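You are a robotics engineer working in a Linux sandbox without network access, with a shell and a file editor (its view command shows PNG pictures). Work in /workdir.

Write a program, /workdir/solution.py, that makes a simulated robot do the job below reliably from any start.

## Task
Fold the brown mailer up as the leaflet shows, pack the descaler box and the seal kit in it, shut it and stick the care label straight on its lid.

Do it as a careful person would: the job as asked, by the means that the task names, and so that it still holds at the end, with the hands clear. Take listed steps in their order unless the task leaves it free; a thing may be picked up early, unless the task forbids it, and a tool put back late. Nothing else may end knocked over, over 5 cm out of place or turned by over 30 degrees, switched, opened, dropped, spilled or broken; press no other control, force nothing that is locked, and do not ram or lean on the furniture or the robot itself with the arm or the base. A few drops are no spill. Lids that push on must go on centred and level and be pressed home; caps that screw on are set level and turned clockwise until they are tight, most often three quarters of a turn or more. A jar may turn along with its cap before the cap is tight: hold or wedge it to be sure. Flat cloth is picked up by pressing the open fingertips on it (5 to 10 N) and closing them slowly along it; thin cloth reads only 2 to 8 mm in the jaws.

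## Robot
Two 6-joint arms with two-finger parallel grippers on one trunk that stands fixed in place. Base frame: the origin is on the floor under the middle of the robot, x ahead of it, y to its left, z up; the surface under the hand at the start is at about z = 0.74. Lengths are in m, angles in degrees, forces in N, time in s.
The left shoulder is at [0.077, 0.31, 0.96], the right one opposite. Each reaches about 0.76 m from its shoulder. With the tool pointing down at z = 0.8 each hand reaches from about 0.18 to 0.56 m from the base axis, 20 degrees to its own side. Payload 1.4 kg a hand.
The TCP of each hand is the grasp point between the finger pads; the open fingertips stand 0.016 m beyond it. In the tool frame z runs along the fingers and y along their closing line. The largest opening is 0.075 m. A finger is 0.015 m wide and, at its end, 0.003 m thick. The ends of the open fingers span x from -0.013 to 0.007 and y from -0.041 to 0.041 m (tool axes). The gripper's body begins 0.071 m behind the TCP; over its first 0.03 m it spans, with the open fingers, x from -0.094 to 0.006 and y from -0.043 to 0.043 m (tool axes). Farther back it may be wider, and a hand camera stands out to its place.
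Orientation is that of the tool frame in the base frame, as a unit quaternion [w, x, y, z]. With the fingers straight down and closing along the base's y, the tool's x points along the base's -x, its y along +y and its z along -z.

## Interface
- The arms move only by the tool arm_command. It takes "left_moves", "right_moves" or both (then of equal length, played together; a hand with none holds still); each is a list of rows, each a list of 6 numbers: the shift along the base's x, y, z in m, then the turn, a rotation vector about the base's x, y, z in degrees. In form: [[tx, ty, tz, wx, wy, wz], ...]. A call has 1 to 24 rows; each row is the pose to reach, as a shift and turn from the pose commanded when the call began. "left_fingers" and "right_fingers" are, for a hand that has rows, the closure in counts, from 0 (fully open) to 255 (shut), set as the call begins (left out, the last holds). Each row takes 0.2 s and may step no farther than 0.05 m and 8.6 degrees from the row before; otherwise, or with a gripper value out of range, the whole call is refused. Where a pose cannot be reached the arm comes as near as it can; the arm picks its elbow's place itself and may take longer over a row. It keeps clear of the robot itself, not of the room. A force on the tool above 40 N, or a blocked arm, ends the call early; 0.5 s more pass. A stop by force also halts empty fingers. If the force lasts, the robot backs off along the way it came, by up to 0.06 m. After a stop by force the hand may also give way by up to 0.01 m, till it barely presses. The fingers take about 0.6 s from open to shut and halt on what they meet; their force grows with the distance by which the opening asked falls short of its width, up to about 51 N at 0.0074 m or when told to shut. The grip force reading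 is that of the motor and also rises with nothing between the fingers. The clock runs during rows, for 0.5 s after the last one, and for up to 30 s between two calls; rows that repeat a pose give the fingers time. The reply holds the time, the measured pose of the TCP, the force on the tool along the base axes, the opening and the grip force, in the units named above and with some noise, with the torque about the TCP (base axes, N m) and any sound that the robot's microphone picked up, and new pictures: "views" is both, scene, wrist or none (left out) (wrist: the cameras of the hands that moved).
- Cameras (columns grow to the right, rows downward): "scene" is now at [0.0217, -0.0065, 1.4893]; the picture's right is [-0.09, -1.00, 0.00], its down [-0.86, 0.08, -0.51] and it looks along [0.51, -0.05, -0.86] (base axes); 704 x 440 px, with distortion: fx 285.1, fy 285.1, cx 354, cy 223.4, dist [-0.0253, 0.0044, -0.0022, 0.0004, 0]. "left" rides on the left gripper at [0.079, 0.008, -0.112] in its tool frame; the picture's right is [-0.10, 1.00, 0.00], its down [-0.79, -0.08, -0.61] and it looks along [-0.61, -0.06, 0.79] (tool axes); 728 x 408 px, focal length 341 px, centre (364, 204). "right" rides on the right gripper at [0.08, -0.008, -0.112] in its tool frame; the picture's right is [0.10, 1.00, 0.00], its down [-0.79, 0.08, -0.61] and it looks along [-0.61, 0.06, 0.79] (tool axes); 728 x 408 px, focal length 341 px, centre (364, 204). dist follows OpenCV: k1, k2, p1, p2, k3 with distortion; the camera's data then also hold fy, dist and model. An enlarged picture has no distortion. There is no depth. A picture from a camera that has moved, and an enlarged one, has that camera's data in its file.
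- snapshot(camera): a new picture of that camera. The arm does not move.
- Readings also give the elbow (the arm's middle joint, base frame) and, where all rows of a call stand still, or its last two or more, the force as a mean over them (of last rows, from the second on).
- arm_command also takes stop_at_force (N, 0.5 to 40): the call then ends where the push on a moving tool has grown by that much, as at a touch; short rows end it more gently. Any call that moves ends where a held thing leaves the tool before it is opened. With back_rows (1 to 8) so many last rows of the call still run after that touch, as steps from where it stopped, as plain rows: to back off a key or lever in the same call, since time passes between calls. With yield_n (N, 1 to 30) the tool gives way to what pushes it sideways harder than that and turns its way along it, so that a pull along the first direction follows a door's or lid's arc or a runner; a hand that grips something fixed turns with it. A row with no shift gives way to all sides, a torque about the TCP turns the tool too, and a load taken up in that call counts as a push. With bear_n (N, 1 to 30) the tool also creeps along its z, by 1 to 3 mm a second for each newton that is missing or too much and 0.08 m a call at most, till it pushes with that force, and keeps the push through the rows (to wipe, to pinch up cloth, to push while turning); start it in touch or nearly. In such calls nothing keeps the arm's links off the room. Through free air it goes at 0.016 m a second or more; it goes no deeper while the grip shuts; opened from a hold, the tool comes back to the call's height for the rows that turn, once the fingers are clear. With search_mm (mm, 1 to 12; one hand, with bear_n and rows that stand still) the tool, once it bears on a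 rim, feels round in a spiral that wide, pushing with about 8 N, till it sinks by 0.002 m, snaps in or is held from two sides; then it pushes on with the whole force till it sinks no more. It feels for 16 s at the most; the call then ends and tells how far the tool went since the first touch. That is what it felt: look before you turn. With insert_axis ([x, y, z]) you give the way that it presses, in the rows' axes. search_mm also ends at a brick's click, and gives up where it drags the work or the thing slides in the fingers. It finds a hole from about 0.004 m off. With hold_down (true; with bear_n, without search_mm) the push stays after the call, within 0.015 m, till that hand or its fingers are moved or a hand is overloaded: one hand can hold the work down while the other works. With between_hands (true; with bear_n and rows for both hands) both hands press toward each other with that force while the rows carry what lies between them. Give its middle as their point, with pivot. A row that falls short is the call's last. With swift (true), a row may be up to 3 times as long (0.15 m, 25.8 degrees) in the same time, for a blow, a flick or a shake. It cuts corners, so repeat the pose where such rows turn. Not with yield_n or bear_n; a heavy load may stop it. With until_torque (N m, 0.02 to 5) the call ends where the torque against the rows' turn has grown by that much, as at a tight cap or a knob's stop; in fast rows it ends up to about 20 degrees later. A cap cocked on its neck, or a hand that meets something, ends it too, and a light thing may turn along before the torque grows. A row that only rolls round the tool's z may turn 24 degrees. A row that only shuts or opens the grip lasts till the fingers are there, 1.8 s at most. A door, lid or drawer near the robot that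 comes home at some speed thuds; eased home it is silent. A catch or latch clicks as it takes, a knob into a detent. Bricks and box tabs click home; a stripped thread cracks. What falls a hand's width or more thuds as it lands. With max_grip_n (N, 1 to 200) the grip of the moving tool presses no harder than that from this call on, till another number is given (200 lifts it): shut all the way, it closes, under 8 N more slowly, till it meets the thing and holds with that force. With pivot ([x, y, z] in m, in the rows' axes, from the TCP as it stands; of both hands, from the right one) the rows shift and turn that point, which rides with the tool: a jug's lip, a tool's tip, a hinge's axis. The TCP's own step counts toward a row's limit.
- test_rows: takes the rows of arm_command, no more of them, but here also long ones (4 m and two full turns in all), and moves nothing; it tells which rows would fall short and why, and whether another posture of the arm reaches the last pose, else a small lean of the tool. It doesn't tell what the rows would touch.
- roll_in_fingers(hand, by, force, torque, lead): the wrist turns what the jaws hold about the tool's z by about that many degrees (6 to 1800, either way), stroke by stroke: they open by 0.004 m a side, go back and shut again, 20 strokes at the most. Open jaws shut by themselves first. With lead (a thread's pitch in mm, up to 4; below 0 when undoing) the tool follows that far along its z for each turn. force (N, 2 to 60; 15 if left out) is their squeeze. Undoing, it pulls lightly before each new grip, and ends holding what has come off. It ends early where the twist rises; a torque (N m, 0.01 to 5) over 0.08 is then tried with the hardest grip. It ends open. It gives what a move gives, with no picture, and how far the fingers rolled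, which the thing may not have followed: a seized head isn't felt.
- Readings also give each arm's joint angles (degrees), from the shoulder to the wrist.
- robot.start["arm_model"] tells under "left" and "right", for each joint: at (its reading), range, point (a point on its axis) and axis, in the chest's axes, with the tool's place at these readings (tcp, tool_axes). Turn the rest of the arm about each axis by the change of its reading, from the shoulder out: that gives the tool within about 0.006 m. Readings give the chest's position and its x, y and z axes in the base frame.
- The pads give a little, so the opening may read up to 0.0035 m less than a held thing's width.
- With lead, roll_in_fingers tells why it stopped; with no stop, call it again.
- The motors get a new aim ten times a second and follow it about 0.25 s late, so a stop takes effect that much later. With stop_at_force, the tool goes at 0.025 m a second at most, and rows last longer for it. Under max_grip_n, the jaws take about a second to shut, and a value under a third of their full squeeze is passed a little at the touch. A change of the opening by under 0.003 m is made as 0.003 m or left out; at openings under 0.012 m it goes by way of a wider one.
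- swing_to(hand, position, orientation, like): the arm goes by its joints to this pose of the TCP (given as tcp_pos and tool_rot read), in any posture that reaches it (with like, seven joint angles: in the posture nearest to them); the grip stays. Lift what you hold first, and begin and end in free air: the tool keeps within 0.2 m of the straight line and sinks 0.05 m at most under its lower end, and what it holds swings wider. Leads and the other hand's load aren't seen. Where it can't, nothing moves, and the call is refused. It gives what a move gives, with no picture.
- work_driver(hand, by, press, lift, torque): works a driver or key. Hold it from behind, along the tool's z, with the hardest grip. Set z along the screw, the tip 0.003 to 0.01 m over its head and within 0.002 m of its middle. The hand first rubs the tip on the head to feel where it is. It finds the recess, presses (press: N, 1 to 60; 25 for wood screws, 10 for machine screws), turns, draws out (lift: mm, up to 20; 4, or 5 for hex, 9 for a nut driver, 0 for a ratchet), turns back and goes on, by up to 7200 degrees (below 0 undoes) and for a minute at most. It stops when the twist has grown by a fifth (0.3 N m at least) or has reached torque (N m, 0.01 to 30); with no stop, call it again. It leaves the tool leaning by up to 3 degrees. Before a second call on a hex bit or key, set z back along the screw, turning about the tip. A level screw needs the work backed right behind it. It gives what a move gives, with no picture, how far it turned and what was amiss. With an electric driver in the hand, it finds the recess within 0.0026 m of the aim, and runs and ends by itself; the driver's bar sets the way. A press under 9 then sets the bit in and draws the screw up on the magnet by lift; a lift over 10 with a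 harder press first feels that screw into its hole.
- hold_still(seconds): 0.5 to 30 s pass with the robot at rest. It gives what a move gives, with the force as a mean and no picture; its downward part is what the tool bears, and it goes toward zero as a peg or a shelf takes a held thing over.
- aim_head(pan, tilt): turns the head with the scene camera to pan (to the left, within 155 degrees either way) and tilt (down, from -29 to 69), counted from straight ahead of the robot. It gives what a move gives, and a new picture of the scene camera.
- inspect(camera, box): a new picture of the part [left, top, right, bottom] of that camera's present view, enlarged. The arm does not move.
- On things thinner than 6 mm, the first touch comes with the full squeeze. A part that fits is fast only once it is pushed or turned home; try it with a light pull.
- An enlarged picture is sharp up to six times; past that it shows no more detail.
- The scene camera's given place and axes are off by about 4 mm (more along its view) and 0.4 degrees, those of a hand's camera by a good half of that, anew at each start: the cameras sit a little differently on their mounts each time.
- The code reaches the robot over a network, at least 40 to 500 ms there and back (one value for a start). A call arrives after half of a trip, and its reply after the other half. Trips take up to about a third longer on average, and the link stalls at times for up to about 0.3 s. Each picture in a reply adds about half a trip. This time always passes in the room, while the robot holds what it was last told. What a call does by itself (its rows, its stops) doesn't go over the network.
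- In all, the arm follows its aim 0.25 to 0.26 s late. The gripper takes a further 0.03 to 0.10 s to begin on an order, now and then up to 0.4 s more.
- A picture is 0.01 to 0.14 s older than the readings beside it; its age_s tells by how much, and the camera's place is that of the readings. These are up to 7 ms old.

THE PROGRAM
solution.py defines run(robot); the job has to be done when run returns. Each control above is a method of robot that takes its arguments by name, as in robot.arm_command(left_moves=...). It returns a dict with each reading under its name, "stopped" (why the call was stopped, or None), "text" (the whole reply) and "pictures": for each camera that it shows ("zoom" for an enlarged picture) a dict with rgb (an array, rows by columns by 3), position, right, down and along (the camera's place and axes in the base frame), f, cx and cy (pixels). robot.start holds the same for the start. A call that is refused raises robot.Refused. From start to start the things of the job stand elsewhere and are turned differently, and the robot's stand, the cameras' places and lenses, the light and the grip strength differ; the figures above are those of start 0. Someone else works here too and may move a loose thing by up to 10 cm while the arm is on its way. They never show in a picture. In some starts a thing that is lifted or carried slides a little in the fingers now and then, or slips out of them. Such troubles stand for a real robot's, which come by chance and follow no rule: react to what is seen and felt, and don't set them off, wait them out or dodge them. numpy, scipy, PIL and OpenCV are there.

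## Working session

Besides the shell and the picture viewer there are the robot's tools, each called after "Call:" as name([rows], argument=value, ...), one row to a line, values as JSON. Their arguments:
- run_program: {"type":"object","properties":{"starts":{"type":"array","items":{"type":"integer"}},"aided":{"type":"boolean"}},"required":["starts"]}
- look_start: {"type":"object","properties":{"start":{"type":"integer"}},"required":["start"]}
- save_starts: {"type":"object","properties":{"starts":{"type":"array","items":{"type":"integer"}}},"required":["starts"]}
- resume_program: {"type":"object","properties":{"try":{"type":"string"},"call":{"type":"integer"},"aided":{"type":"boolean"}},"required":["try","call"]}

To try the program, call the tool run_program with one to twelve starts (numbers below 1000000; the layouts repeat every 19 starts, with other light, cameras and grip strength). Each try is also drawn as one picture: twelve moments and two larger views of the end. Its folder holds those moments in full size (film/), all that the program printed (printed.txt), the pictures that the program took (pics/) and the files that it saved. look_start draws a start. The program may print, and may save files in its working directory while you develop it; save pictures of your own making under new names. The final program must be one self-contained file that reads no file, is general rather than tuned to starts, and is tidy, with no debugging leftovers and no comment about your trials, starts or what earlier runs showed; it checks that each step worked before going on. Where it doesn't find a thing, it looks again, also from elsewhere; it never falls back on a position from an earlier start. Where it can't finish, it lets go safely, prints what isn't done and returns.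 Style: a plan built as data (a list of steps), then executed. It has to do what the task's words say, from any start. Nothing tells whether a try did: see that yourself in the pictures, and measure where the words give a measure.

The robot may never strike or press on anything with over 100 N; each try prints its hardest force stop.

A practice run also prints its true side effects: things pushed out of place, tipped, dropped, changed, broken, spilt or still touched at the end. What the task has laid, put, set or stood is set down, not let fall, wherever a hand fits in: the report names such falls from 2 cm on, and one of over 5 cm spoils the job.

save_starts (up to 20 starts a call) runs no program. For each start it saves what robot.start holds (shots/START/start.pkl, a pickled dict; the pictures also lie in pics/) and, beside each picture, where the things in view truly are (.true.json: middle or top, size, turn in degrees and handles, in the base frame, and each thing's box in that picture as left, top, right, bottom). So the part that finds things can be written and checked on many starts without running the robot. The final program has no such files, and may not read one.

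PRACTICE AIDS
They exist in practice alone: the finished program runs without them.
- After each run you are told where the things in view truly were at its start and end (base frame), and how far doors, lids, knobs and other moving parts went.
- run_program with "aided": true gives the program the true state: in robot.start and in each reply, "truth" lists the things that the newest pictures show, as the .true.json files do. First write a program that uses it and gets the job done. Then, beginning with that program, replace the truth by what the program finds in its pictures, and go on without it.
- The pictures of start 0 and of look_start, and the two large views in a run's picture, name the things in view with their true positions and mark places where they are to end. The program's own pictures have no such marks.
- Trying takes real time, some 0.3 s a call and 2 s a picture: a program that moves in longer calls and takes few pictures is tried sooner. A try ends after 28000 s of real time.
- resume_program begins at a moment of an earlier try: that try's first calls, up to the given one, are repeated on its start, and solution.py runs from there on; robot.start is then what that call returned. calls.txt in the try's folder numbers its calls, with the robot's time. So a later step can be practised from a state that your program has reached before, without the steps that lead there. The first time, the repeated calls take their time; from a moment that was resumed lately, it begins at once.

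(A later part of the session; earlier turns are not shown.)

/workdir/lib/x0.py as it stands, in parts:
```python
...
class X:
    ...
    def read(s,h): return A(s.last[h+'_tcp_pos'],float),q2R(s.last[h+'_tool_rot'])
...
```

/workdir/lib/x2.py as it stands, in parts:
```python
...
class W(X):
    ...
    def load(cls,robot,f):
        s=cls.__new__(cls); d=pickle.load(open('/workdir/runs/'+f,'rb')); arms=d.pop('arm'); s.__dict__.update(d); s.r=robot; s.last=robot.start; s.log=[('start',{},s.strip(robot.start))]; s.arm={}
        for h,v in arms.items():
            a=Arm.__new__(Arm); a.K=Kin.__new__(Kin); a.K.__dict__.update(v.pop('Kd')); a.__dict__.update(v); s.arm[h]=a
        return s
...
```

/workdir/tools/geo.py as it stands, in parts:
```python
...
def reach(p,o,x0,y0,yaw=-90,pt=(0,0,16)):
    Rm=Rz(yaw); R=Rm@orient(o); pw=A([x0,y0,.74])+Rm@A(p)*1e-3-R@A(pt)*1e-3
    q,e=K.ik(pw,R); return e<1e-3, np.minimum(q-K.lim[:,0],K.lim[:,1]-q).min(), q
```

View /workdir/scratch/m.png

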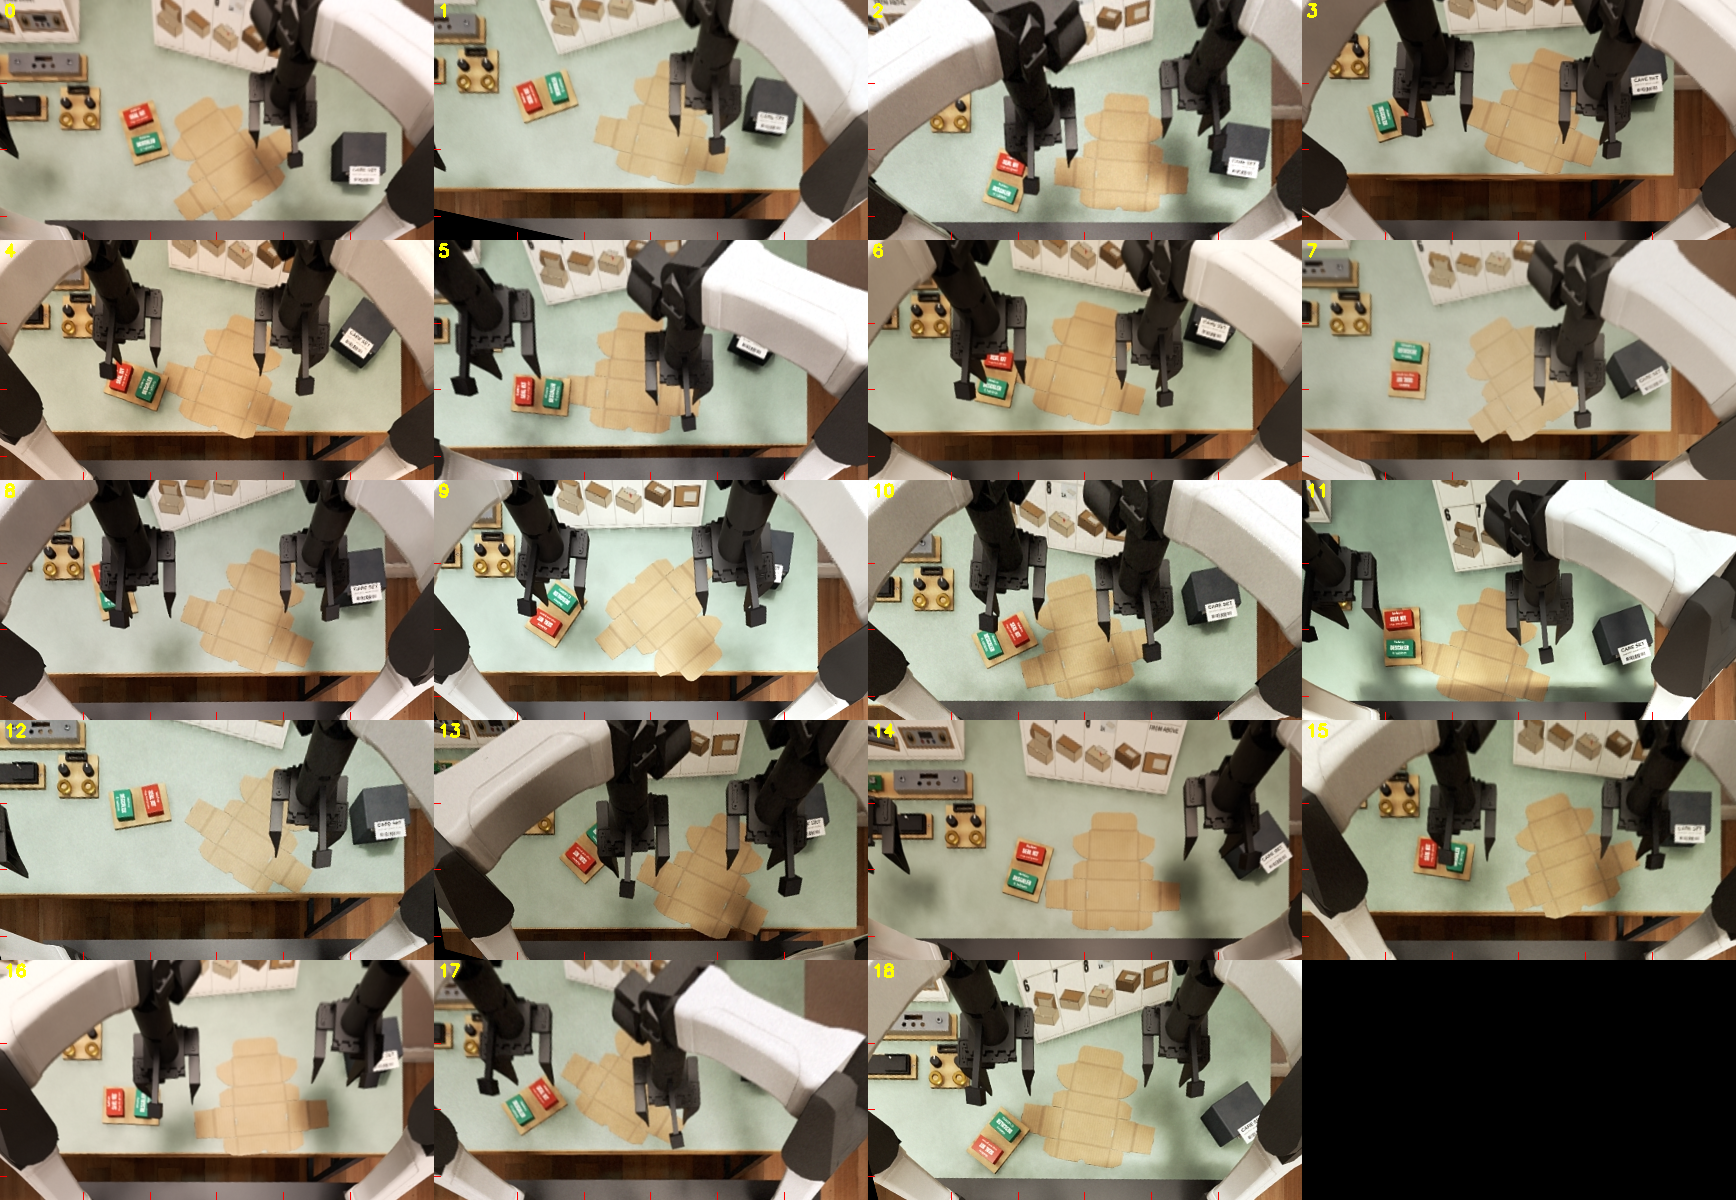

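```bash
mkdir -p /workdir/src && cd /workdir && cat tools/chk.py | head -30; cat > src/a_geometry.py <<'E'
"""Folds a card mailer with two arms, packs it, shuts it and sticks a label on its lid.

Lengths are in mm, with z counted from the table top, and angles in degrees.
The mailer's frame has u along its length to the right and v toward its lid.
"""
import re
from collections import namedtuple

import cv2
import numpy as np
from scipy.ndimage import distance_transform_edt, map_coordinates
from scipy.optimize import least_squares
from scipy.sparse import coo_matrix
from scipy.sparse.csgraph import dijkstra
from scipy.spatial.transform import Rotation

RIGHT, LEFT = 1, -1
HAND = {RIGHT: "right", LEFT: "left"}


class Trouble(Exception):
    """Something keeps a step from going on."""


# ---------------------------------------------------------------- geometry

def vec(*values):
    return np.array(values, float)


X, Y, Z = np.eye(3)
TABLE_TOP = vec(0, 0, 740)


def sin(degrees):
    return np.sin(np.radians(degrees))


def cos(degrees):
    return np.cos(np.radians(degrees))


def wrap(degrees, period=360):
    return (degrees + period / 2) % period - period / 2


def heading(direction):
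    return np.degrees(np.arctan2(direction[..., 1], direction[..., 0]))


def turn(axis, degrees):
    """Rotation matrix about a unit axis, or a stack of them for an array of angles."""
    cross = np.array([[0, -axis[2], axis[1]], [axis[2], 0, -axis[0]], [-axis[1], axis[0], 0]])
    angle = np.radians(degrees)[..., None, None]
    return np.eye(3) + np.sin(angle) * cross + (1 - np.cos(angle)) * (cross @ cross)


def from_rotvec(degrees):
    return Rotation.from_rotvec(np.radians(degrees)).as_matrix()


def to_rotvec(matrix):
    return np.degrees(Rotation.from_matrix(matrix).as_rotvec())


def apply(matrices, vectors):
    return (matrices @ vectors[..., None])[..., 0]


def along_outline(corners, spacing):
    """Evenly spaced points on the edges of a closed polygon, and the edges' directions."""
    points, directions = [], []
    for start, end in zip(corners, np.roll(corners, -1, 0)):
        length = np.linalg.norm(end - start)
        count = int(length / spacing) if length > 2 * spacing else 0
        points += [start + (end - start) * (k + .5) / count for k in range(count)]
        directions += [(end - start) / length] * count
    return np.array(points), np.array(directions)


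def rectangle(length, width, z=0):
    return vec((-1, -1, 1), (1, -1, 1), (1, 1, 1), (-1, 1, 1)) * (length / 2, width / 2, z)


class Frame:
    """A place and a heading on the table."""

    def __init__(self, x, y, yaw):
        self.pose = vec(x, y, wrap(yaw))
        self.origin, self.yaw, self.axes = vec(x, y, 0), wrap(yaw), turn(Z, yaw)

    def out(self, points):
        return self.origin + np.asarray(points) @ self.axes.T

    def into(self, points):
        return (np.asarray(points) - self.origin) @ self.axes

    def shifted(self, u, v, yaw=0):
        return Frame(*self.out((u, v, 0))[:2], self.yaw + yaw)

    def gap_to(self, other):
        """How far apart two frames are, with a degree counted as 2 mm."""
        return max(np.linalg.norm(self.origin - other.origin), 2 * abs(wrap(self.yaw - other.yaw)))


AHEAD = Frame(0, 0, -90)


class View(namedtuple("View", "rgb place axes focal centre distortion")):
    """A picture with the camera that took it."""

    @classmethod
    def of(cls, picture):
        axes = np.array([picture["right"], picture["down"], picture["along"]], float).T
        return cls(picture["rgb"], np.array(picture["position"]) * 1000 - TABLE_TOP, axes,
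                   vec(picture["f"], picture.get("fy", picture["f"])), vec(picture["cx"], picture["cy"]),
                   picture.get("dist"))

    def moved(self, change):
        return self._replace(place=self.place + change[:3], axes=from_rotvec(change[3:]) @ self.axes)

    def project(self, points):
        seen = (points - self.place) @ self.axes
        x, y = np.moveaxis(seen[..., :2] / np.maximum(seen[..., 2:], 1), -1, 0)
        if self.distortion is not None:
            k1, k2, p1, p2, k3 = self.distortion
            r2 = x * x + y * y
            gain = 1 + r2 * (k1 + r2 * (k2 + r2 * k3))
            x, y = (x * gain + 2 * p1 * x * y + p2 * (r2 + 2 * x * x),
                    y * gain + p1 * (r2 + 2 * y * y) + 2 * p2 * x * y)
        return self.centre + self.focal * np.stack([x, y], -1)

    def sample(self, image, pixels):
        """The image's values at these pixels; nan outside the picture."""
        return map_coordinates(image, [pixels[..., 1] - .5, pixels[..., 0] - .5], order=1, cval=np.nan)


# ---------------------------------------------------------------- the mailer's blank

Panel = namedtuple("Panel", "parent hinge axis corners")
EAR = [(78.4, 47.8), (115.5, 47.8), (119.8, 52), (119.8, 86.8), (95, 101.4), (78.4, 102.4)]
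WING = [(72.8, 106), (80, 106.9), (89, 110), (97.5, 115.5), (106, 123), (114, 132.5), (122.5, 144),
        (122.5, 171.5), (72.8, 189)]
TUCK = [(68.7, 194), (68.7, 225), (67, 233.5), (62.3, 240.6), (55, 245.3), (46.7, 247)]
NOTCH = [(0, -93.6), (5.2, -95), (9, -98.7), (10.3, -103.8), (78.4, -103.8)]
HALF_CARD = .75


def flat(corners, side=RIGHT):
    return np.array([(side * u, v, 0) for u, v in corners], float)


def symmetric(right_half):
    left_half = [corner for corner in right_half[::-1] if corner[0]]
    return np.vstack([flat(right_half), flat(left_half, LEFT)])


def part(name, side):
    return f"{HAND[side]} {name}"


def make_panels():
    panels = {
        "floor": Panel(None, None, None, symmetric([(80.6, -46), (80.6, 46)])),
        "front wall": Panel("floor", -46 * Y, -X, symmetric(NOTCH + [(78.4, -46)])),
        "back wall": Panel("floor", 46 * Y, X, symmetric([(78.4, 46), (78.4, 103.8)])),
        "lid": Panel("back wall", 103.8 * Y, X, symmetric([(72.8, 103.8), (72.8, 194)])),
        "tuck flap": Panel("lid", 194 * Y, X, symmetric(TUCK))}
    for side in HAND:
        for name, parent, u, corners in (
                ("front ear", "front wall", 78.4, [(u, -v) for u, v in EAR]),
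                ("back ear", "back wall", 78.4, EAR),
                ("lid wing", "lid", 72.8, WING),
                ("outer wall", "floor", 80.6, [(80.6, -46.8), (138.7, -46.8), (138.7, 46.8), (80.6, 46.8)]),
                ("wall top", part("outer wall", side), 138.7,
                 [(138.7, -43.7), (143.7, -43.5), (143.7, 43.5), (138.7, 43.7)]),
                ("inner wall", part("wall top", side), 143.7,
                 [(143.7, -43.5), (199.6, -41), (199.6, 41), (143.7, 43.5)])):
            panels[part(name, side)] = Panel(parent, side * u * X, -side * Y, flat(corners, side))
    return panels


PANELS = make_panels()
OUTLINE = HALF_CARD * Z + symmetric(
    NOTCH + [(u, -v) for u, v in EAR[:0:-1]]
    + [(115.5, -46.8), (138.7, -46.8), (138.7, -43.7), (199.6, -41), (199.6, 41), (138.7, 43.7), (138.7, 46.8),
       (115.5, 46.8)] + EAR[1:] + WING[1:] + [(72.8, 194)] + TUCK)
EDGE_POINTS, EDGE_DIRECTIONS = along_outline(OUTLINE, 3)


def placements(angles):
    """Rotation and shift of each panel when the creases stand at these angles."""
    placed = {"floor": (np.eye(3), HALF_CARD * Z)}
    for name, panel in PANELS.items():
        if panel.parent:
            rotation, shift = placed[panel.parent]
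            folded = rotation @ turn(panel.axis, angles.get(name, 0))
            placed[name] = folded, shift + (rotation - folded) @ panel.hinge
    return placed


E
python3 - <<'E'
import pickle,numpy as np
for s in (0,5,9):
    st=pickle.load(open(f'/workdir/shots/{s}/start.pkl','rb'))
    if s==0: print(st.keys()); print(st['arm_model']['left']); print({k:v for k,v in st['pictures']['scene'].items() if k!='rgb'})
    print(st['chest position'],st['left_tcp_pos'],st['right_tcp_pos'],st['head pan, tilt'])
E
```

```text
import sys,pickle,types
exec(open('/workdir/tools/geo.py').read())
import glob
for f in ['x2','x3','x4']+sys.argv[2:]: exec(open(f'/workdir/lib/{f}.py').read())
from scipy.spatial import cKDTree
x=W.__new__(W); x.o=A([.378,float(__import__("os").environ.get("Y0",-.1)),.74]); x.Rm=Rz(-90)
KK={sg:Kin(st['arm_model'][HAND[sg]],A(st['chest position'])) for sg in(1,-1)}
def check(S,ang=None,start=None,lim=7):
    ang=dict(ang or {}); touch=(); jaw={1:0,-1:0}; Q={sg:None for sg in KK}; cache={}
    stt={sg:(lambda p,R,F,pt:(p-R@pt,R,F))(*world(x,sg,(start or {}).get(sg,home()))) for sg in(1,-1)}
    def pts(sg):
        G=cache.setdefault(jaw[sg],gripper(jaw[sg])); p,R,_=stt[sg]
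        return x.toB(p+(G*1e-3+[0,0,.016])@R.T),G
    for name,M in S:
        for i,m in enumerate(M):
            if 'state' in m: ang.update(m['state'])
            if 'touch' in m: touch=m['touch']
            if 'ways' not in m: continue
            jaw.update(m['jaw']); P={sg:rows(x,sg,w,stt[sg],min(m['step']*2,20),10) for sg,w in m['ways'].items()}; worst={}
            def note(k,v,l,sg):
                if v<l and v<worst.get(k,(99,))[0]: worst[k]=(round(v),tuple(int(a) for a in x.toB(stt[sg][0]+stt[sg][1]@TIP)))
            for k in range(max(map(len,P.values()))):
                for sg in P: stt[sg]=P[sg][min(k,len(P[sg])-1)][:3]
                for sg in P:
                    B,G=pts(sg); far=G[:,2]<-14
                    for n,v in clear(B[far],ang,[n for n in PAN if n not in touch]).items(): note(n,v,lim,sg)
                    note('table',B[far,2].min(),6,sg); note('hands',cKDTree(pts(-sg)[0][::3]).query(B[::3])[0].min(),20,sg)
                    q,e=KK[sg].ik(*stt[sg][:2],Q[sg]); Q[sg]=q; note('ik',-e*1e3,-1,sg); note('joint',np.minimum(q-KK[sg].lim[:,0],KK[sg].lim[:,1]-q).min(),6,sg)
            if worst: print(name,i,m['tag'] or '',worst)
exec(sys.argv[1])
dict_keys(['stopped', 'text', 't', 'left_tcp_pos', 'left_tool_rot', 'left_wrist_force', 'left_torque', 'left_grip_width', 'left_grasp_force', 'left_joint angles', 'left_elbow', 'right_tcp_pos', 'right_tool_rot', 'right_wrist_force', 'right_torque', 'right_grip_width', 'right_grasp_force', 'right_joint angles', 'right_elbow', 'chest position', 'chest axes', 'head pan, tilt', 'pictures', 'arm_model'])
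{'at': [-29.62, 4.75, 0.0, 97.52, 77.22, 91.14, -29.53], 'range': [[-148.0, 173.0], [-88.0, 118.0], [0.0, 0.0], [2.0, 175.0], [-88.0, 88.0], [2.0, 178.0], [-118.0, 118.0]], 'point': [[0.06, 0.3, -0.0409], [0.0774, 0.3099, 0.0], [0.0774, 0.3099, 0.0], [0.0964, 0.3207, 0.2631], [0.3156, 0.4453, 0.2697], [0.3505, 0.4652, 0.196], [0.3161, 0.4464, 0.1604]], 'axis': [[0.0, 0.0, -1.0], [-0.4943, 0.8693, 0.0], [0.0, 0.0, 0.0], [-0.4943, 0.8693, 0.0], [-0.4943, 0.8693, 0.0], [0.8693, 0.4943, 0.0089], [0.0021, -0.0216, 0.9998]], 'slides': [False, False, False, False, False, False, False], 'tcp': [0.2718, 0.4492, 0.0295], 'tool_axes': [[-1.0, -0.0018, 0.002], [-0.0017, 0.9998, 0.0216], [-0.0021, 0.0216, -0.9998]]}
{'position': array([ 0.0217, -0.0065,  1.4893]), 'right': array([-0.0945, -0.9955,  0.    ]), 'down': array([-0.8563,  0.0812, -0.51  ]), 'along': array([ 0.5077, -0.0482, -0.8602]), 'f': 285.1, 'cx': 354.0, 'cy': 223.4, 'fy': 285.1, 'dist': array([-0.0253,  0.0044, -0.0022,  0.0004,  0.    ]), 'model': 'radial', 'age_s': 0.081}
[-0.0001, 0.0001, 0.9601] [0.2718, 0.449, 0.9893] [0.3072, -0.1323, 0.9567] [-5.4, 59.3]
[0.0001, -0.0001, 0.96] [0.2939, 0.2638, 1.0092] [0.266, -0.0553, 0.9567] [7.8, 62.3]
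[0.0001, -0.0001, 0.9601] [0.3551, 0.1771, 0.9567] [0.3024, -0.1419, 1.0206] [-3.5, 58.1]
```

```bash
cd /workdir && sed -n 1,25p tools/geo.py | cut -c1-220; cat > src/b_arm.py <<'E'
# ---------------------------------------------------------------- the arms

SHOULDER_OFFSET, UPPER_ARM, FOREARM, WRIST = 20, 264, vec(245, 0, 60), 74
TOOL_AT_ZERO = np.column_stack([-Z, Y, X])
WRIST_TO_TCP = vec(43.9, 0, 166.4)
FINGERTIP = vec(.5, 0, 16)
LINK_MASSES = vec(1.47, .98, .47, .4, .6)
JOINT_STIFFNESS = vec(80, 80, 80, 20, 10, 10) * 1000
JOINT_FRICTION = vec(.14, .4, .24, .33, .22, .18)
# An arm's errors: joint offsets, the shoulder's shift and turn, the camera's, and three joints' sag.
USUAL_ERRORS = np.r_[np.zeros(18), .05, .08, .35]
ERROR_SPREAD = vec(.7, .7, .7, 2, 2, 2.5, 6, 6, 4, .6, .6, .6, 2, 2, 2, .22, .22, .22, .06, .08, .35)
Sighting = namedtuple("Sighting", "joints mount_place mount_axes place axes weight")


class Arm:
    """Kinematics of one arm, as its motors read it and as its hand camera shows it to be."""

    def __init__(self, side, start):
        model = start["arm_model"][HAND[side]]
        chest = np.array(start["chest position"]) * 1000 - TABLE_TOP
        self.base = chest + np.array(model["point"][0]) * (1000, 1000, 0)
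        ranges = np.delete(np.array(model["range"]), 2, 0) - vec(0, 0, 90, 0, 90, 0)[:, None]
        self.low, self.high = np.sort(ranges * vec(side, 1, 1, 1, side, side)[:, None]).T
        self.errors = USUAL_ERRORS
        self.sightings = []

    def chain(self, joints):
        """Points on the six joint axes with the TCP after them, the axes, and the tool's orientation."""
        yaw, shoulder, elbow, pitch, swing, roll = np.moveaxis(joints, -1, 0)
        plane = turn(Z, yaw)
        wrist = plane @ turn(Y, shoulder + elbow + pitch)
        tool = wrist @ turn(Z, -swing) @ turn(X, roll) @ TOOL_AT_ZERO
        links = [np.broadcast_to(self.base, tool.shape[:-1]), plane @ X * SHOULDER_OFFSET,
                 plane @ turn(Y, shoulder) @ Z * UPPER_ARM, plane @ turn(Y, shoulder + elbow) @ FOREARM,
                 wrist @ X * WRIST, np.zeros(tool.shape[:-1]), tool @ WRIST_TO_TCP]
        axes = [plane @ Z, plane @ Y, plane @ Y, plane @ Y, -wrist @ Z, tool @ Z]
        return np.cumsum(links, 0), np.array(axes), tool

    def forward(self, joints):
        points, _, tool = self.chain(joints)
        return points[-1], tool

    def inverse(self, tcp, tool):
        """Joint angles for poses of the TCP; nan where they are out of reach."""
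        wrist = tcp - tool @ WRIST_TO_TCP - self.base
        yaw = heading(wrist)
        rest = turn(Z, -yaw) @ tool @ TOOL_AT_ZERO.T
        swing = np.arcsin(np.clip(-rest[..., 1, 0], -1, 1))
        slope = np.arctan2(-rest[..., 2, 0], rest[..., 0, 0])
        roll = np.arctan2(-rest[..., 1, 2], rest[..., 1, 1])
        out = np.hypot(wrist[..., 0], wrist[..., 1]) - SHOULDER_OFFSET - WRIST * np.cos(slope)
        up = wrist[..., 2] + WRIST * np.sin(slope)
        forearm = np.linalg.norm(FOREARM)
        cosine = (out ** 2 + up ** 2 - UPPER_ARM ** 2 - forearm ** 2) / (2 * UPPER_ARM * forearm)
        bend = np.arccos(np.where(np.abs(cosine) < 1, cosine, np.nan))
        shoulder = np.arctan2(out, up) - np.arctan2(forearm * np.sin(bend), UPPER_ARM + forearm * cosine)
        elbow = bend - np.arctan2(FOREARM[0], FOREARM[2])
        return np.stack([yaw, *np.degrees([shoulder, elbow, wrap(slope - shoulder - elbow, 2 * np.pi), swing, roll])], -1)

    def margin(self, joints):
        """Degrees left to the nearest joint limit."""
        return np.nan_to_num(np.minimum(joints - self.low, self.high - joints).min(-1), nan=-90)

    def torques(self, joints, force, point):
        """Joint torques that push with this force at this point of the tool."""
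        points, axes, tool = self.chain(joints)
        lever = points[-1] + apply(tool, point) - points[:6]
        return np.moveaxis((np.cross(lever, force) * axes).sum(-1), 0, -1)

    def slack(self, joints, errors):
        """How far each joint truly stands from its reading."""
        points, axes, tool = self.chain(joints)
        middles = [*(points[1:4] + points[2:5]) / 2, points[5], points[5] + tool @ Z * 85]
        slack = errors[:6] + 0 * joints
        for joint in (1, 2, 3):
            moment = sum(np.cross(middle - points[joint], -.00981 * mass * Z)
                         for middle, mass in zip(middles[joint - 1:], LINK_MASSES[joint - 1:]))
            slack[..., joint] += errors[17 + joint] * (moment * axes[joint]).sum(-1)
        return slack

    def true_pose(self, joints, errors=None):
        errors = self.errors if errors is None else errors
        tcp, tool = self.forward(joints + self.slack(joints, errors))
        askew = from_rotvec(errors[9:12])
        return self.base + errors[6:9] + (tcp - self.base) @ askew.T, askew @ tool

    def joints_for(self, tcp, tool):
        """The joint readings at which the TCP truly is at these poses."""
        askew = from_rotvec(self.errors[9:12])
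        joints = self.inverse(self.base + (tcp - self.base - self.errors[6:9]) @ askew, askew.T @ tool)
        return joints - self.slack(joints - self.errors[:6], self.errors)

    def camera_pose(self, joints, mount_place, mount_axes, errors):
        tcp, tool = self.true_pose(joints, errors)
        return tcp + apply(tool, mount_place + errors[12:15]), tool @ from_rotvec(errors[15:18]) @ mount_axes

    def mount(self, view, joints):
        tcp, tool = self.forward(joints)
        return (view.place - tcp) @ tool, tool.T @ view.axes

    def true_view(self, view, joints):
        place, axes = self.camera_pose(joints, *self.mount(view, joints), self.errors)
        return view._replace(place=place, axes=axes)

    def learn(self):
        """Fits the arm's errors to the camera poses that were measured."""
        seen = Sighting(*map(np.array, zip(*self.sightings)))

        def misfit(errors):
            place, axes = self.camera_pose(seen.joints, seen.mount_place, seen.mount_axes, errors)
            off = np.hstack([place - seen.place, to_rotvec(axes @ seen.axes.transpose(0, 2, 1))])
            return np.r_[(errors - USUAL_ERRORS) / ERROR_SPREAD, apply(seen.weight, off).ravel()]

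        self.errors = least_squares(misfit, self.errors, loss="soft_l1", f_scale=2, max_nfev=15).x


E
cat > scratch/t_arm.py <<'E'
import pickle,glob
exec(open('/workdir/src/a_geometry.py').read()+open('/workdir/src/b_arm.py').read())
np.set_printoptions(precision=2,suppress=True)
for s in (0,5,9,13):
    st=pickle.load(open(f'/workdir/shots/{s}/start.pkl','rb'))
    for sd,h in HAND.items():
        a=Arm(sd,st); w,*v=st[h+'_tool_rot']; R=Rotation.from_quat([*v,w]).as_matrix(); p=np.array(st[h+'_tcp_pos'])*1000-TABLE_TOP
        q=a.inverse(p,R); r=(np.delete(st['arm_model'][h]['at'],2)-vec(0,0,90,0,90,0))*vec(sd,1,1,1,sd,sd)
        a.errors=USUAL_ERRORS+ERROR_SPREAD*np.random.randn(21)
        print(q-r,a.forward(r)[0]-p,a.joints_for(*a.true_pose(np.array([q,q])))[0]-q,a.slack(q,np.r_[np.zeros(18),1,1,1]))
print(a.low,a.high)
E
python3 scratch/t_arm.py
```

```text
import sys,pickle; 
for f in ('x0','x1'): exec(open(f'/workdir/lib/{f}.py').read())
c_=lambda a:np.cos(np.radians(a)); s_=lambda a:np.sin(np.radians(a))
def edge(P,step=4):
    return np.concatenate([np.linspace(a,b,int(np.linalg.norm(np.subtract(b,a))/step)+2) for a,b in zip(P,list(P[1:])+[P[0]])])
BL=[(7,0),(-5.5,0),(-20,16),(-45,46),(-75,64),(-94,76),(-94,87),(7,87),(7,71),(7,29),(7,16)]
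def boxpts(lo,hi,step=8):
    g=np.stack(np.meshgrid(*[np.linspace(a,b,int((b-a)/step)+2) for a,b in zip(lo,hi)],indexing='ij'),-1).reshape(-1,3)
    return g[(np.isclose(g,lo)|np.isclose(g,hi)).sum(1)>=2]
def gripper(w=0):
    E=edge(BL,3); t=np.interp(E[:,1],[0,16,29,71],[1.7,4.5,7,23]); P=[]
    for s in(1,-1):
        for k in(0,1): P.append(np.c_[E[:,0],s*np.minimum(w/2+k*t,max(43,w/2+4)),-E[:,1]])
    P+=[boxpts([-94,-43,-117],[6,43,-87]),boxpts([-76,-33,-200],[-11,33,-117],12),boxpts([58,-25,-150],[100,25,-107])]
    return np.concatenate(P)
def orient(o,sg=1):
    yaw,tu,tv=o; return rv([0,sg*tu,0])@rv([-tv,0,0])@Rz(90+sg*yaw)@DOWN
def pdist(Q,P2):
    a=P2; b=np.roll(P2,-1,0); d=b-a; q=Q[:,None,:2]-a; t=np.clip((q*d).sum(2)/(d*d).sum(1),0,1); e=np.linalg.norm(q-t[...,None]*d,axis=2).min(1)
    cr=((a[:,1]>Q[:,None,1])!=(b[:,1]>Q[:,None,1]))&(Q[:,None,0]<d[:,0]*(Q[:,None,1]-a[:,1])/np.where(d[:,1]==0,1e-9,d[:,1])+a[:,0])
    return np.where(cr.sum(1)%2==1,0,e)
def clear(P,ang,names=None):
    F=frames(ang); out={}
    for n in names or PAN:
        Q=(P-[0,0,.75]-F[n][1]*1e3)@F[n][0]; m=np.abs(Q[:,2])<25
[-0.01  0.09 -0.12  0.11  0.08  0.01] [-0.22  0.19 -0.05] [ 0. -0.  0.  0. -0.  0.] [0.   6.82 4.84 0.01 0.   0.  ]
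[-0.05 -0.04  0.09 -0.06 -0.01 -0.07] [0.02 0.28 0.19] [ 0.   -0.01  0.    0.02  0.    0.  ] [0.   5.54 4.86 0.01 0.   0.  ]
[ 0.07 -0.05 -0.02  0.01  0.07  0.11] [ 0.09 -0.21 -0.3 ] [ 0. -0. -0. -0.  0. -0.] [ 0.    7.4   4.81 -0.03  0.    0.  ]
[ 0.04 -0.03  0.03 -0.    0.08  0.08] [ 0.14 -0.01 -0.01] [ 0. -0. -0.  0. -0.  0.] [0.   5.11 4.83 0.   0.   0.  ]
[ 0.09 -0.01 -0.02  0.05  0.05  0.1 ] [ 0.29 -0.27 -0.12] [-0.   -0.    0.    0.01 -0.    0.  ] [0.   6.57 4.79 0.01 0.   0.  ]
[-0.02 -0.02  0.03  0.01 -0.06  0.01] [ 0.15 -0.14 -0.01] [ 0. -0.  0.  0.  0.  0.] [0.   7.57 4.85 0.01 0.   0.  ]
[-0.04  0.01 -0.    0.03 -0.08 -0.01] [ 0.1  -0.03 -0.01] [-0. -0.  0.  0. -0. -0.] [ 0.    5.03  4.78 -0.    0.    0.  ]
[-0.04 -0.01  0.03 -0.06  0.02 -0.03] [0.12 0.3  0.07] [ 0.   -0.01 -0.    0.01 -0.   -0.  ] [0.   8.04 4.82 0.01 0.   0.  ]
[-173.  -88.  -88.  -88.  -88. -118.] [148. 118.  85.  88.  88. 118.]
```

```bash
cd /workdir && python3 - <<'E'
s=open('src/b_arm.py').read()
s=s.replace("and three joints' sag","and four joints' sag").replace(".05, .08, .35]",".05, .08, .35, .3]").replace(".06, .08, .35)",".06, .08, .35, .3)").replace("for joint in (1, 2, 3):","for joint in (1, 2, 3, 4):")
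open('src/b_arm.py','w').write(s)
E
cat > src/c_motion.py <<'E'
# ---------------------------------------------------------------- motion

# A waypoint puts a point of the fingertips (touch, from their middle) at a place and pushes with a force.
# Waypoints are written for the right hand, and mirrored for the left. A plain number is a straight rise.
Way = namedtuple("Way", "at tool force touch", defaults=((0, 0, 0), (0, 0)))
Move = namedtuple("Move", "ways jaws step wait grip", defaults=(None, 25, 0, None))
Rows = namedtuple("Rows", "tcp tool force point")
POINTING_DOWN = np.diag([-1., 1, -1])
OPEN = 75


def aim(yaw=0, tilt=0, lean=0):
    """The tool pointing down, its camera yawed from the front to its own side, its top tilted outward
    and leant toward the lid."""
    return turn(Y, tilt) @ turn(X, -lean) @ turn(Z, 90 + yaw) @ POINTING_DOWN


def move(side, ways, jaws=None, **options):
    return Move({side: ways}, jaws, **options)


def interpolate(state, ways, side, step, swivel=6):
    """Rows that lead from a state (TCP, tool, force) through the waypoints."""
    tcp, tool, force = state
    mirror, rows = vec(side, 1, 1), []
    for way in ways:
        if isinstance(way, Way):
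            point = FINGERTIP + (way.touch[0], side * way.touch[1], 0)
            at, to_tool, to_force = mirror * way.at, mirror[:, None] * way.tool * (1, side, 1), mirror * way.force
        else:
            point = FINGERTIP
            at, to_tool, to_force = (tcp + tool @ point) * (1, 1, 0) + way * Z, tool, np.zeros(3)
        start, swing = tcp + tool @ point, to_rotvec(to_tool @ tool.T)
        spans = (np.linalg.norm(at - start) / step, np.linalg.norm(swing) / swivel, np.linalg.norm(to_force - force) / 2.5)
        count = max(1, int(np.ceil(max(spans) - 1e-6)))
        share = np.arange(1, count + 1)[:, None] / count
        tools = from_rotvec(share * swing) @ tool
        rows.append((start + share * (at - start) - tools @ point, tools, force + share * (to_force - force),
                     np.tile(point, (count, 1))))
        tcp, tool, force = (values[-1] for values in rows[-1][:3])
    return Rows(*map(np.concatenate, zip(*rows)))


def in_steps(start, poses):
    """The poses, with others put between wherever a step is longer than the robot takes."""
    steps = []
    for tcp, tool in poses:
        shift, swing = tcp - start[0], to_rotvec(tool @ start[1].T)
        count = int(max(np.linalg.norm(shift) / 49, np.linalg.norm(swing) / 8.5)) + 1
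        steps += [(start[0] + shift * k / count, from_rotvec(swing * k / count) @ start[1]) for k in range(1, count + 1)]
        start = tcp, tool
    return steps


class Rig:
    """Drives both arms to true poses, allowing for their errors, friction and softness."""

    def __init__(self, robot):
        self.robot, self.reply = robot, robot.start
        self.arms = {side: Arm(side, robot.start) for side in HAND}
        self.commanded = {side: self.reading(side) for side in HAND}
        self.joints = {side: self.read_joints(side) for side in HAND}
        self.drift = {side: np.zeros(6) for side in HAND}
        self.force = {side: np.zeros(3) for side in HAND}
        self.clicks = 0

    def call(self, name, **arguments):
        try:
            reply = getattr(self.robot, name)(**arguments)
        except self.robot.Refused as refusal:
            raise Trouble(f"{name} was refused: {refusal}")
        if "left_tcp_pos" in reply:
            self.reply = reply
        self.clicks += len(re.findall(r"heard:.*click", reply.get("text", "")))
        return reply

    def reading(self, side):
        w, x, y, z = self.reply[f"{HAND[side]}_tool_rot"]
        return np.array(self.reply[f"{HAND[side]}_tcp_pos"]) * 1000 - TABLE_TOP, Rotation.from_quat([x, y, z, w]).as_matrix()

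    def read_joints(self, side):
        return self.arms[side].inverse(*self.reading(side))

    def opening(self, side):
        return self.reply[f"{HAND[side]}_grip_width"] * 1000

    def state(self, side, frame):
        """Where the hand was last sent, in a frame."""
        tcp, tool = self.arms[side].true_pose(self.joints[side])
        return frame.into(tcp), frame.axes.T @ tool, self.force[side] @ frame.axes

    def hand_view(self, side):
        picture = self.call("snapshot", camera=HAND[side])["pictures"][HAND[side]]
        return View.of(picture)

    def play(self, moves, frame):
        for each in moves:
            tracks = {}
            for side, ways in each.ways.items():
                rows = interpolate(self.state(side, frame), ways, side, each.step)
                joints = self.arms[side].joints_for(frame.out(rows.tcp), frame.axes @ rows.tool)
                if self.arms[side].margin(joints).min() < 0:
                    raise Trouble(f"the {HAND[side]} hand cannot reach that far")
                tracks[side] = joints, rows.force @ frame.axes.T, rows.point
            options = {} if each.grip is None else {"max_grip_n": each.grip}
            if each.jaws is not None:
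                options.update({f"{HAND[side]}_fingers": round(255 * (1 - each.jaws / OPEN)) for side in tracks})
            self.send({side: self.commands(side, *track) for side, track in tracks.items()}, each.wait, options)

    def commands(self, side, joints, forces, points):
        """Poses to command so that the soft joints come to these angles and push with these forces."""
        arm, leads = self.arms[side], []
        for row in joints:
            self.drift[side] = np.clip(self.drift[side] + (row - self.joints[side]) / .15, -1, 1)
            self.joints[side] = row
            leads.append(self.drift[side] * JOINT_FRICTION)
        self.force[side] = forces[-1]
        pushes = np.degrees(arm.torques(joints, forces, points) / JOINT_STIFFNESS)
        return list(zip(*arm.forward(np.clip(joints + leads + pushes, arm.low + .3, arm.high - .3))))

    def send(self, tracks, wait=0, options=None):
        tracks = {side: in_steps(self.commanded[side], poses) for side, poses in tracks.items()}
        count = max(map(len, tracks.values())) + wait
        tracks = {side: poses + poses[-1:] * (count - len(poses)) for side, poses in tracks.items()}
        done = 0
        while done < count:
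            arguments, before = dict(options or {}), dict(self.commanded)
            for side, poses in tracks.items():
                tcp0, tool0 = self.commanded[side]
                arguments[f"{HAND[side]}_moves"] = [[*map(float, (tcp - tcp0) / 1000), *map(float, to_rotvec(tool @ tool0.T))]
                                                    for tcp, tool in poses[done:done + 24]]
            reply = self.call("arm_command", **arguments)
            self.commanded.update({side: poses[done:done + 24][-1] for side, poses in tracks.items()})
            stopped = reply["stopped"] or ""
            if "held thing" in stopped:
                # Such a stop leaves both hands commanded to where they stand, so both are sent on afresh.
                done += int(re.search(r"row (\d+)", stopped)[1])
                self.commanded = {side: self.reading(side) for side in HAND}
                self.send({side: [tracks[side][done - 1] if side in tracks else before[side]] for side in HAND})
            elif stopped or re.search(r"short|out of reach|would meet", reply["text"]):
                self.start_from_readings()
                raise Trouble(stopped or "a hand fell short of its path")
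            else:
                done += 24

    def start_from_readings(self):
        for side in HAND:
            self.commanded[side], self.joints[side] = self.reading(side), self.read_joints(side)
            self.drift[side], self.force[side] = np.zeros(6), np.zeros(3)

    def travel(self, side, way, frame):
        """Goes by the joints to a far pose, no lower than the lower end."""
        arm = self.arms[side]
        rows = interpolate(self.state(side, frame), [way], side, 1000, 360)
        start, end = self.joints[side], arm.joints_for(frame.out(rows.tcp[-1]), frame.axes @ rows.tool[-1])
        if arm.margin(end) < 0:
            raise Trouble(f"the {HAND[side]} hand cannot reach that far")
        joints = np.linspace(start, end, int(np.abs(end - start).max() / 4) + 3)
        tcp, tool = arm.forward(joints)
        for lift in (1, .75, .5, .25, 0):
            raised = arm.inverse(tcp + lift * np.outer(np.maximum(tcp[[0, -1], 2].min() - tcp[:, 2], 0), Z), tool)
            if arm.margin(raised).min() >= 0:
                joints = raised
                break
        self.send({side: self.commands(side, joints[1:], np.zeros((len(joints) - 1, 3)), FINGERTIP)})


E
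grep -h -o "!! [0-9]* .*" runs/0[2-6]*/printed.txt | sed 's/!! [0-9]* //' | cut -c1-260 | sort | uniq -c | sort -rn | awk '{$1="";print}' | grep -v "held thing" | grep -v click | head -12; python3 - <<'E'
import pickle,glob,re
seen=set()
for f in sorted(glob.glob('/workdir/runs/*/log.pkl')):
    try: log=pickle.load(open(f,'rb'))
    except Exception: continue
    for n,k,r in log:
        for l in (r.get('text') or '').split('\n'):
            key=re.sub(r'[-\d\.]+','#',l)[:60]
            if n!='test_rows' and not re.match(r'(left_|right_|t:|chest|head)',l) and key not in seen: seen.add(key); print(n,'|',l[:330])
E
```

```text
 None ['stops so far: 1, the hardest at 43 N']
 None ['stops so far: 1, the hardest at 40 N']
 None ['right hand out of reach, approached as far as the arm can: row 2 (row 2: the arm would meet the other arm; short by 0.006 m and 1.0 degrees)']
 ['the left forearm leant on something, up to 8 N']
 stopped in row 7 (right hand): the force on the tool passed its limit at 40 N (the reading []
 stopped in row 6 (left hand): the force on the tool passed its limit at 40 N (the readings are from after the stop); the commanded pose is now the measured one ['stops so far: 1, the hardest at 40 N', 'stopped in row 6 (left hand): the force on the tool passed
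 stopped in row 2 (left hand): the force on the tool passed its limit at 40 N (the readings []
 stopped in row 11 (right hand): the force on the tool passed its limit at 43 N (the readings are from after the stop); the commanded pose is now the measured one ['stops so far: 1, the hardest at 43 N', 'stopped in row 11 (right hand): the force on the tool pa
 stopped in row 10 (right hand): the force on the tool passed its limit at 40 N (the readings are from after the stop); the commanded pose is now the measured one ['stops so far: 2, the hardest at 43 N', 'stopped in row 10 (right hand): the force on the tool pa
 stopped in row 1 (right hand): the force on the tool passed its limit at 40 N (the reading []
 None ['right hand out of reach, approached as far as the arm can: row 5 (row 5: the arm would meet the other arm; short by 0.003 m and 6.0 degrees)', 'stops so far: 1, the hardest at 40 N']
 None ['right hand out of reach, approached as far as the arm can: row 4 (row 4: the arm would meet the other arm; short by 0.003 m and 1.0 degrees)']
arm_command | left joints allow a turn about the tool's z of: [110.0, -130.0]
arm_command | right joints allow a turn about the tool's z of: [130.0, -110.0]
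inspect | 2.49 times; it has an f, cx and cy of its own
arm_command | left hand out of reach, approached as far as the arm can: row 9 (row 9: joint 4 at its end (1 is at the shoulder); short by 0.004 m and 3.0 degrees)
arm_command | right hand out of reach, approached as far as the arm can: row 2 (row 2: the arm would meet the robot's body; short by 0.004 m and 0.0 degrees)
snapshot | taken
arm_command | stops so far: 1, the hardest at 43 N
arm_command | stopped in row 11 (right hand): the force on the tool passed its limit at 43 N (the readings are from after the stop); the commanded pose is now the measured one
arm_command | stopped in row 6 (left hand): the force on the tool passed its limit at 40 N (the readings are from after the stop); the commanded pose is now the measured one
arm_command | stopped in row 1 (right hand): the held thing left the tool; the commanded pose is now the measured one
arm_command | heard: click
arm_command | the left forearm leant on something, up to 8 N
```

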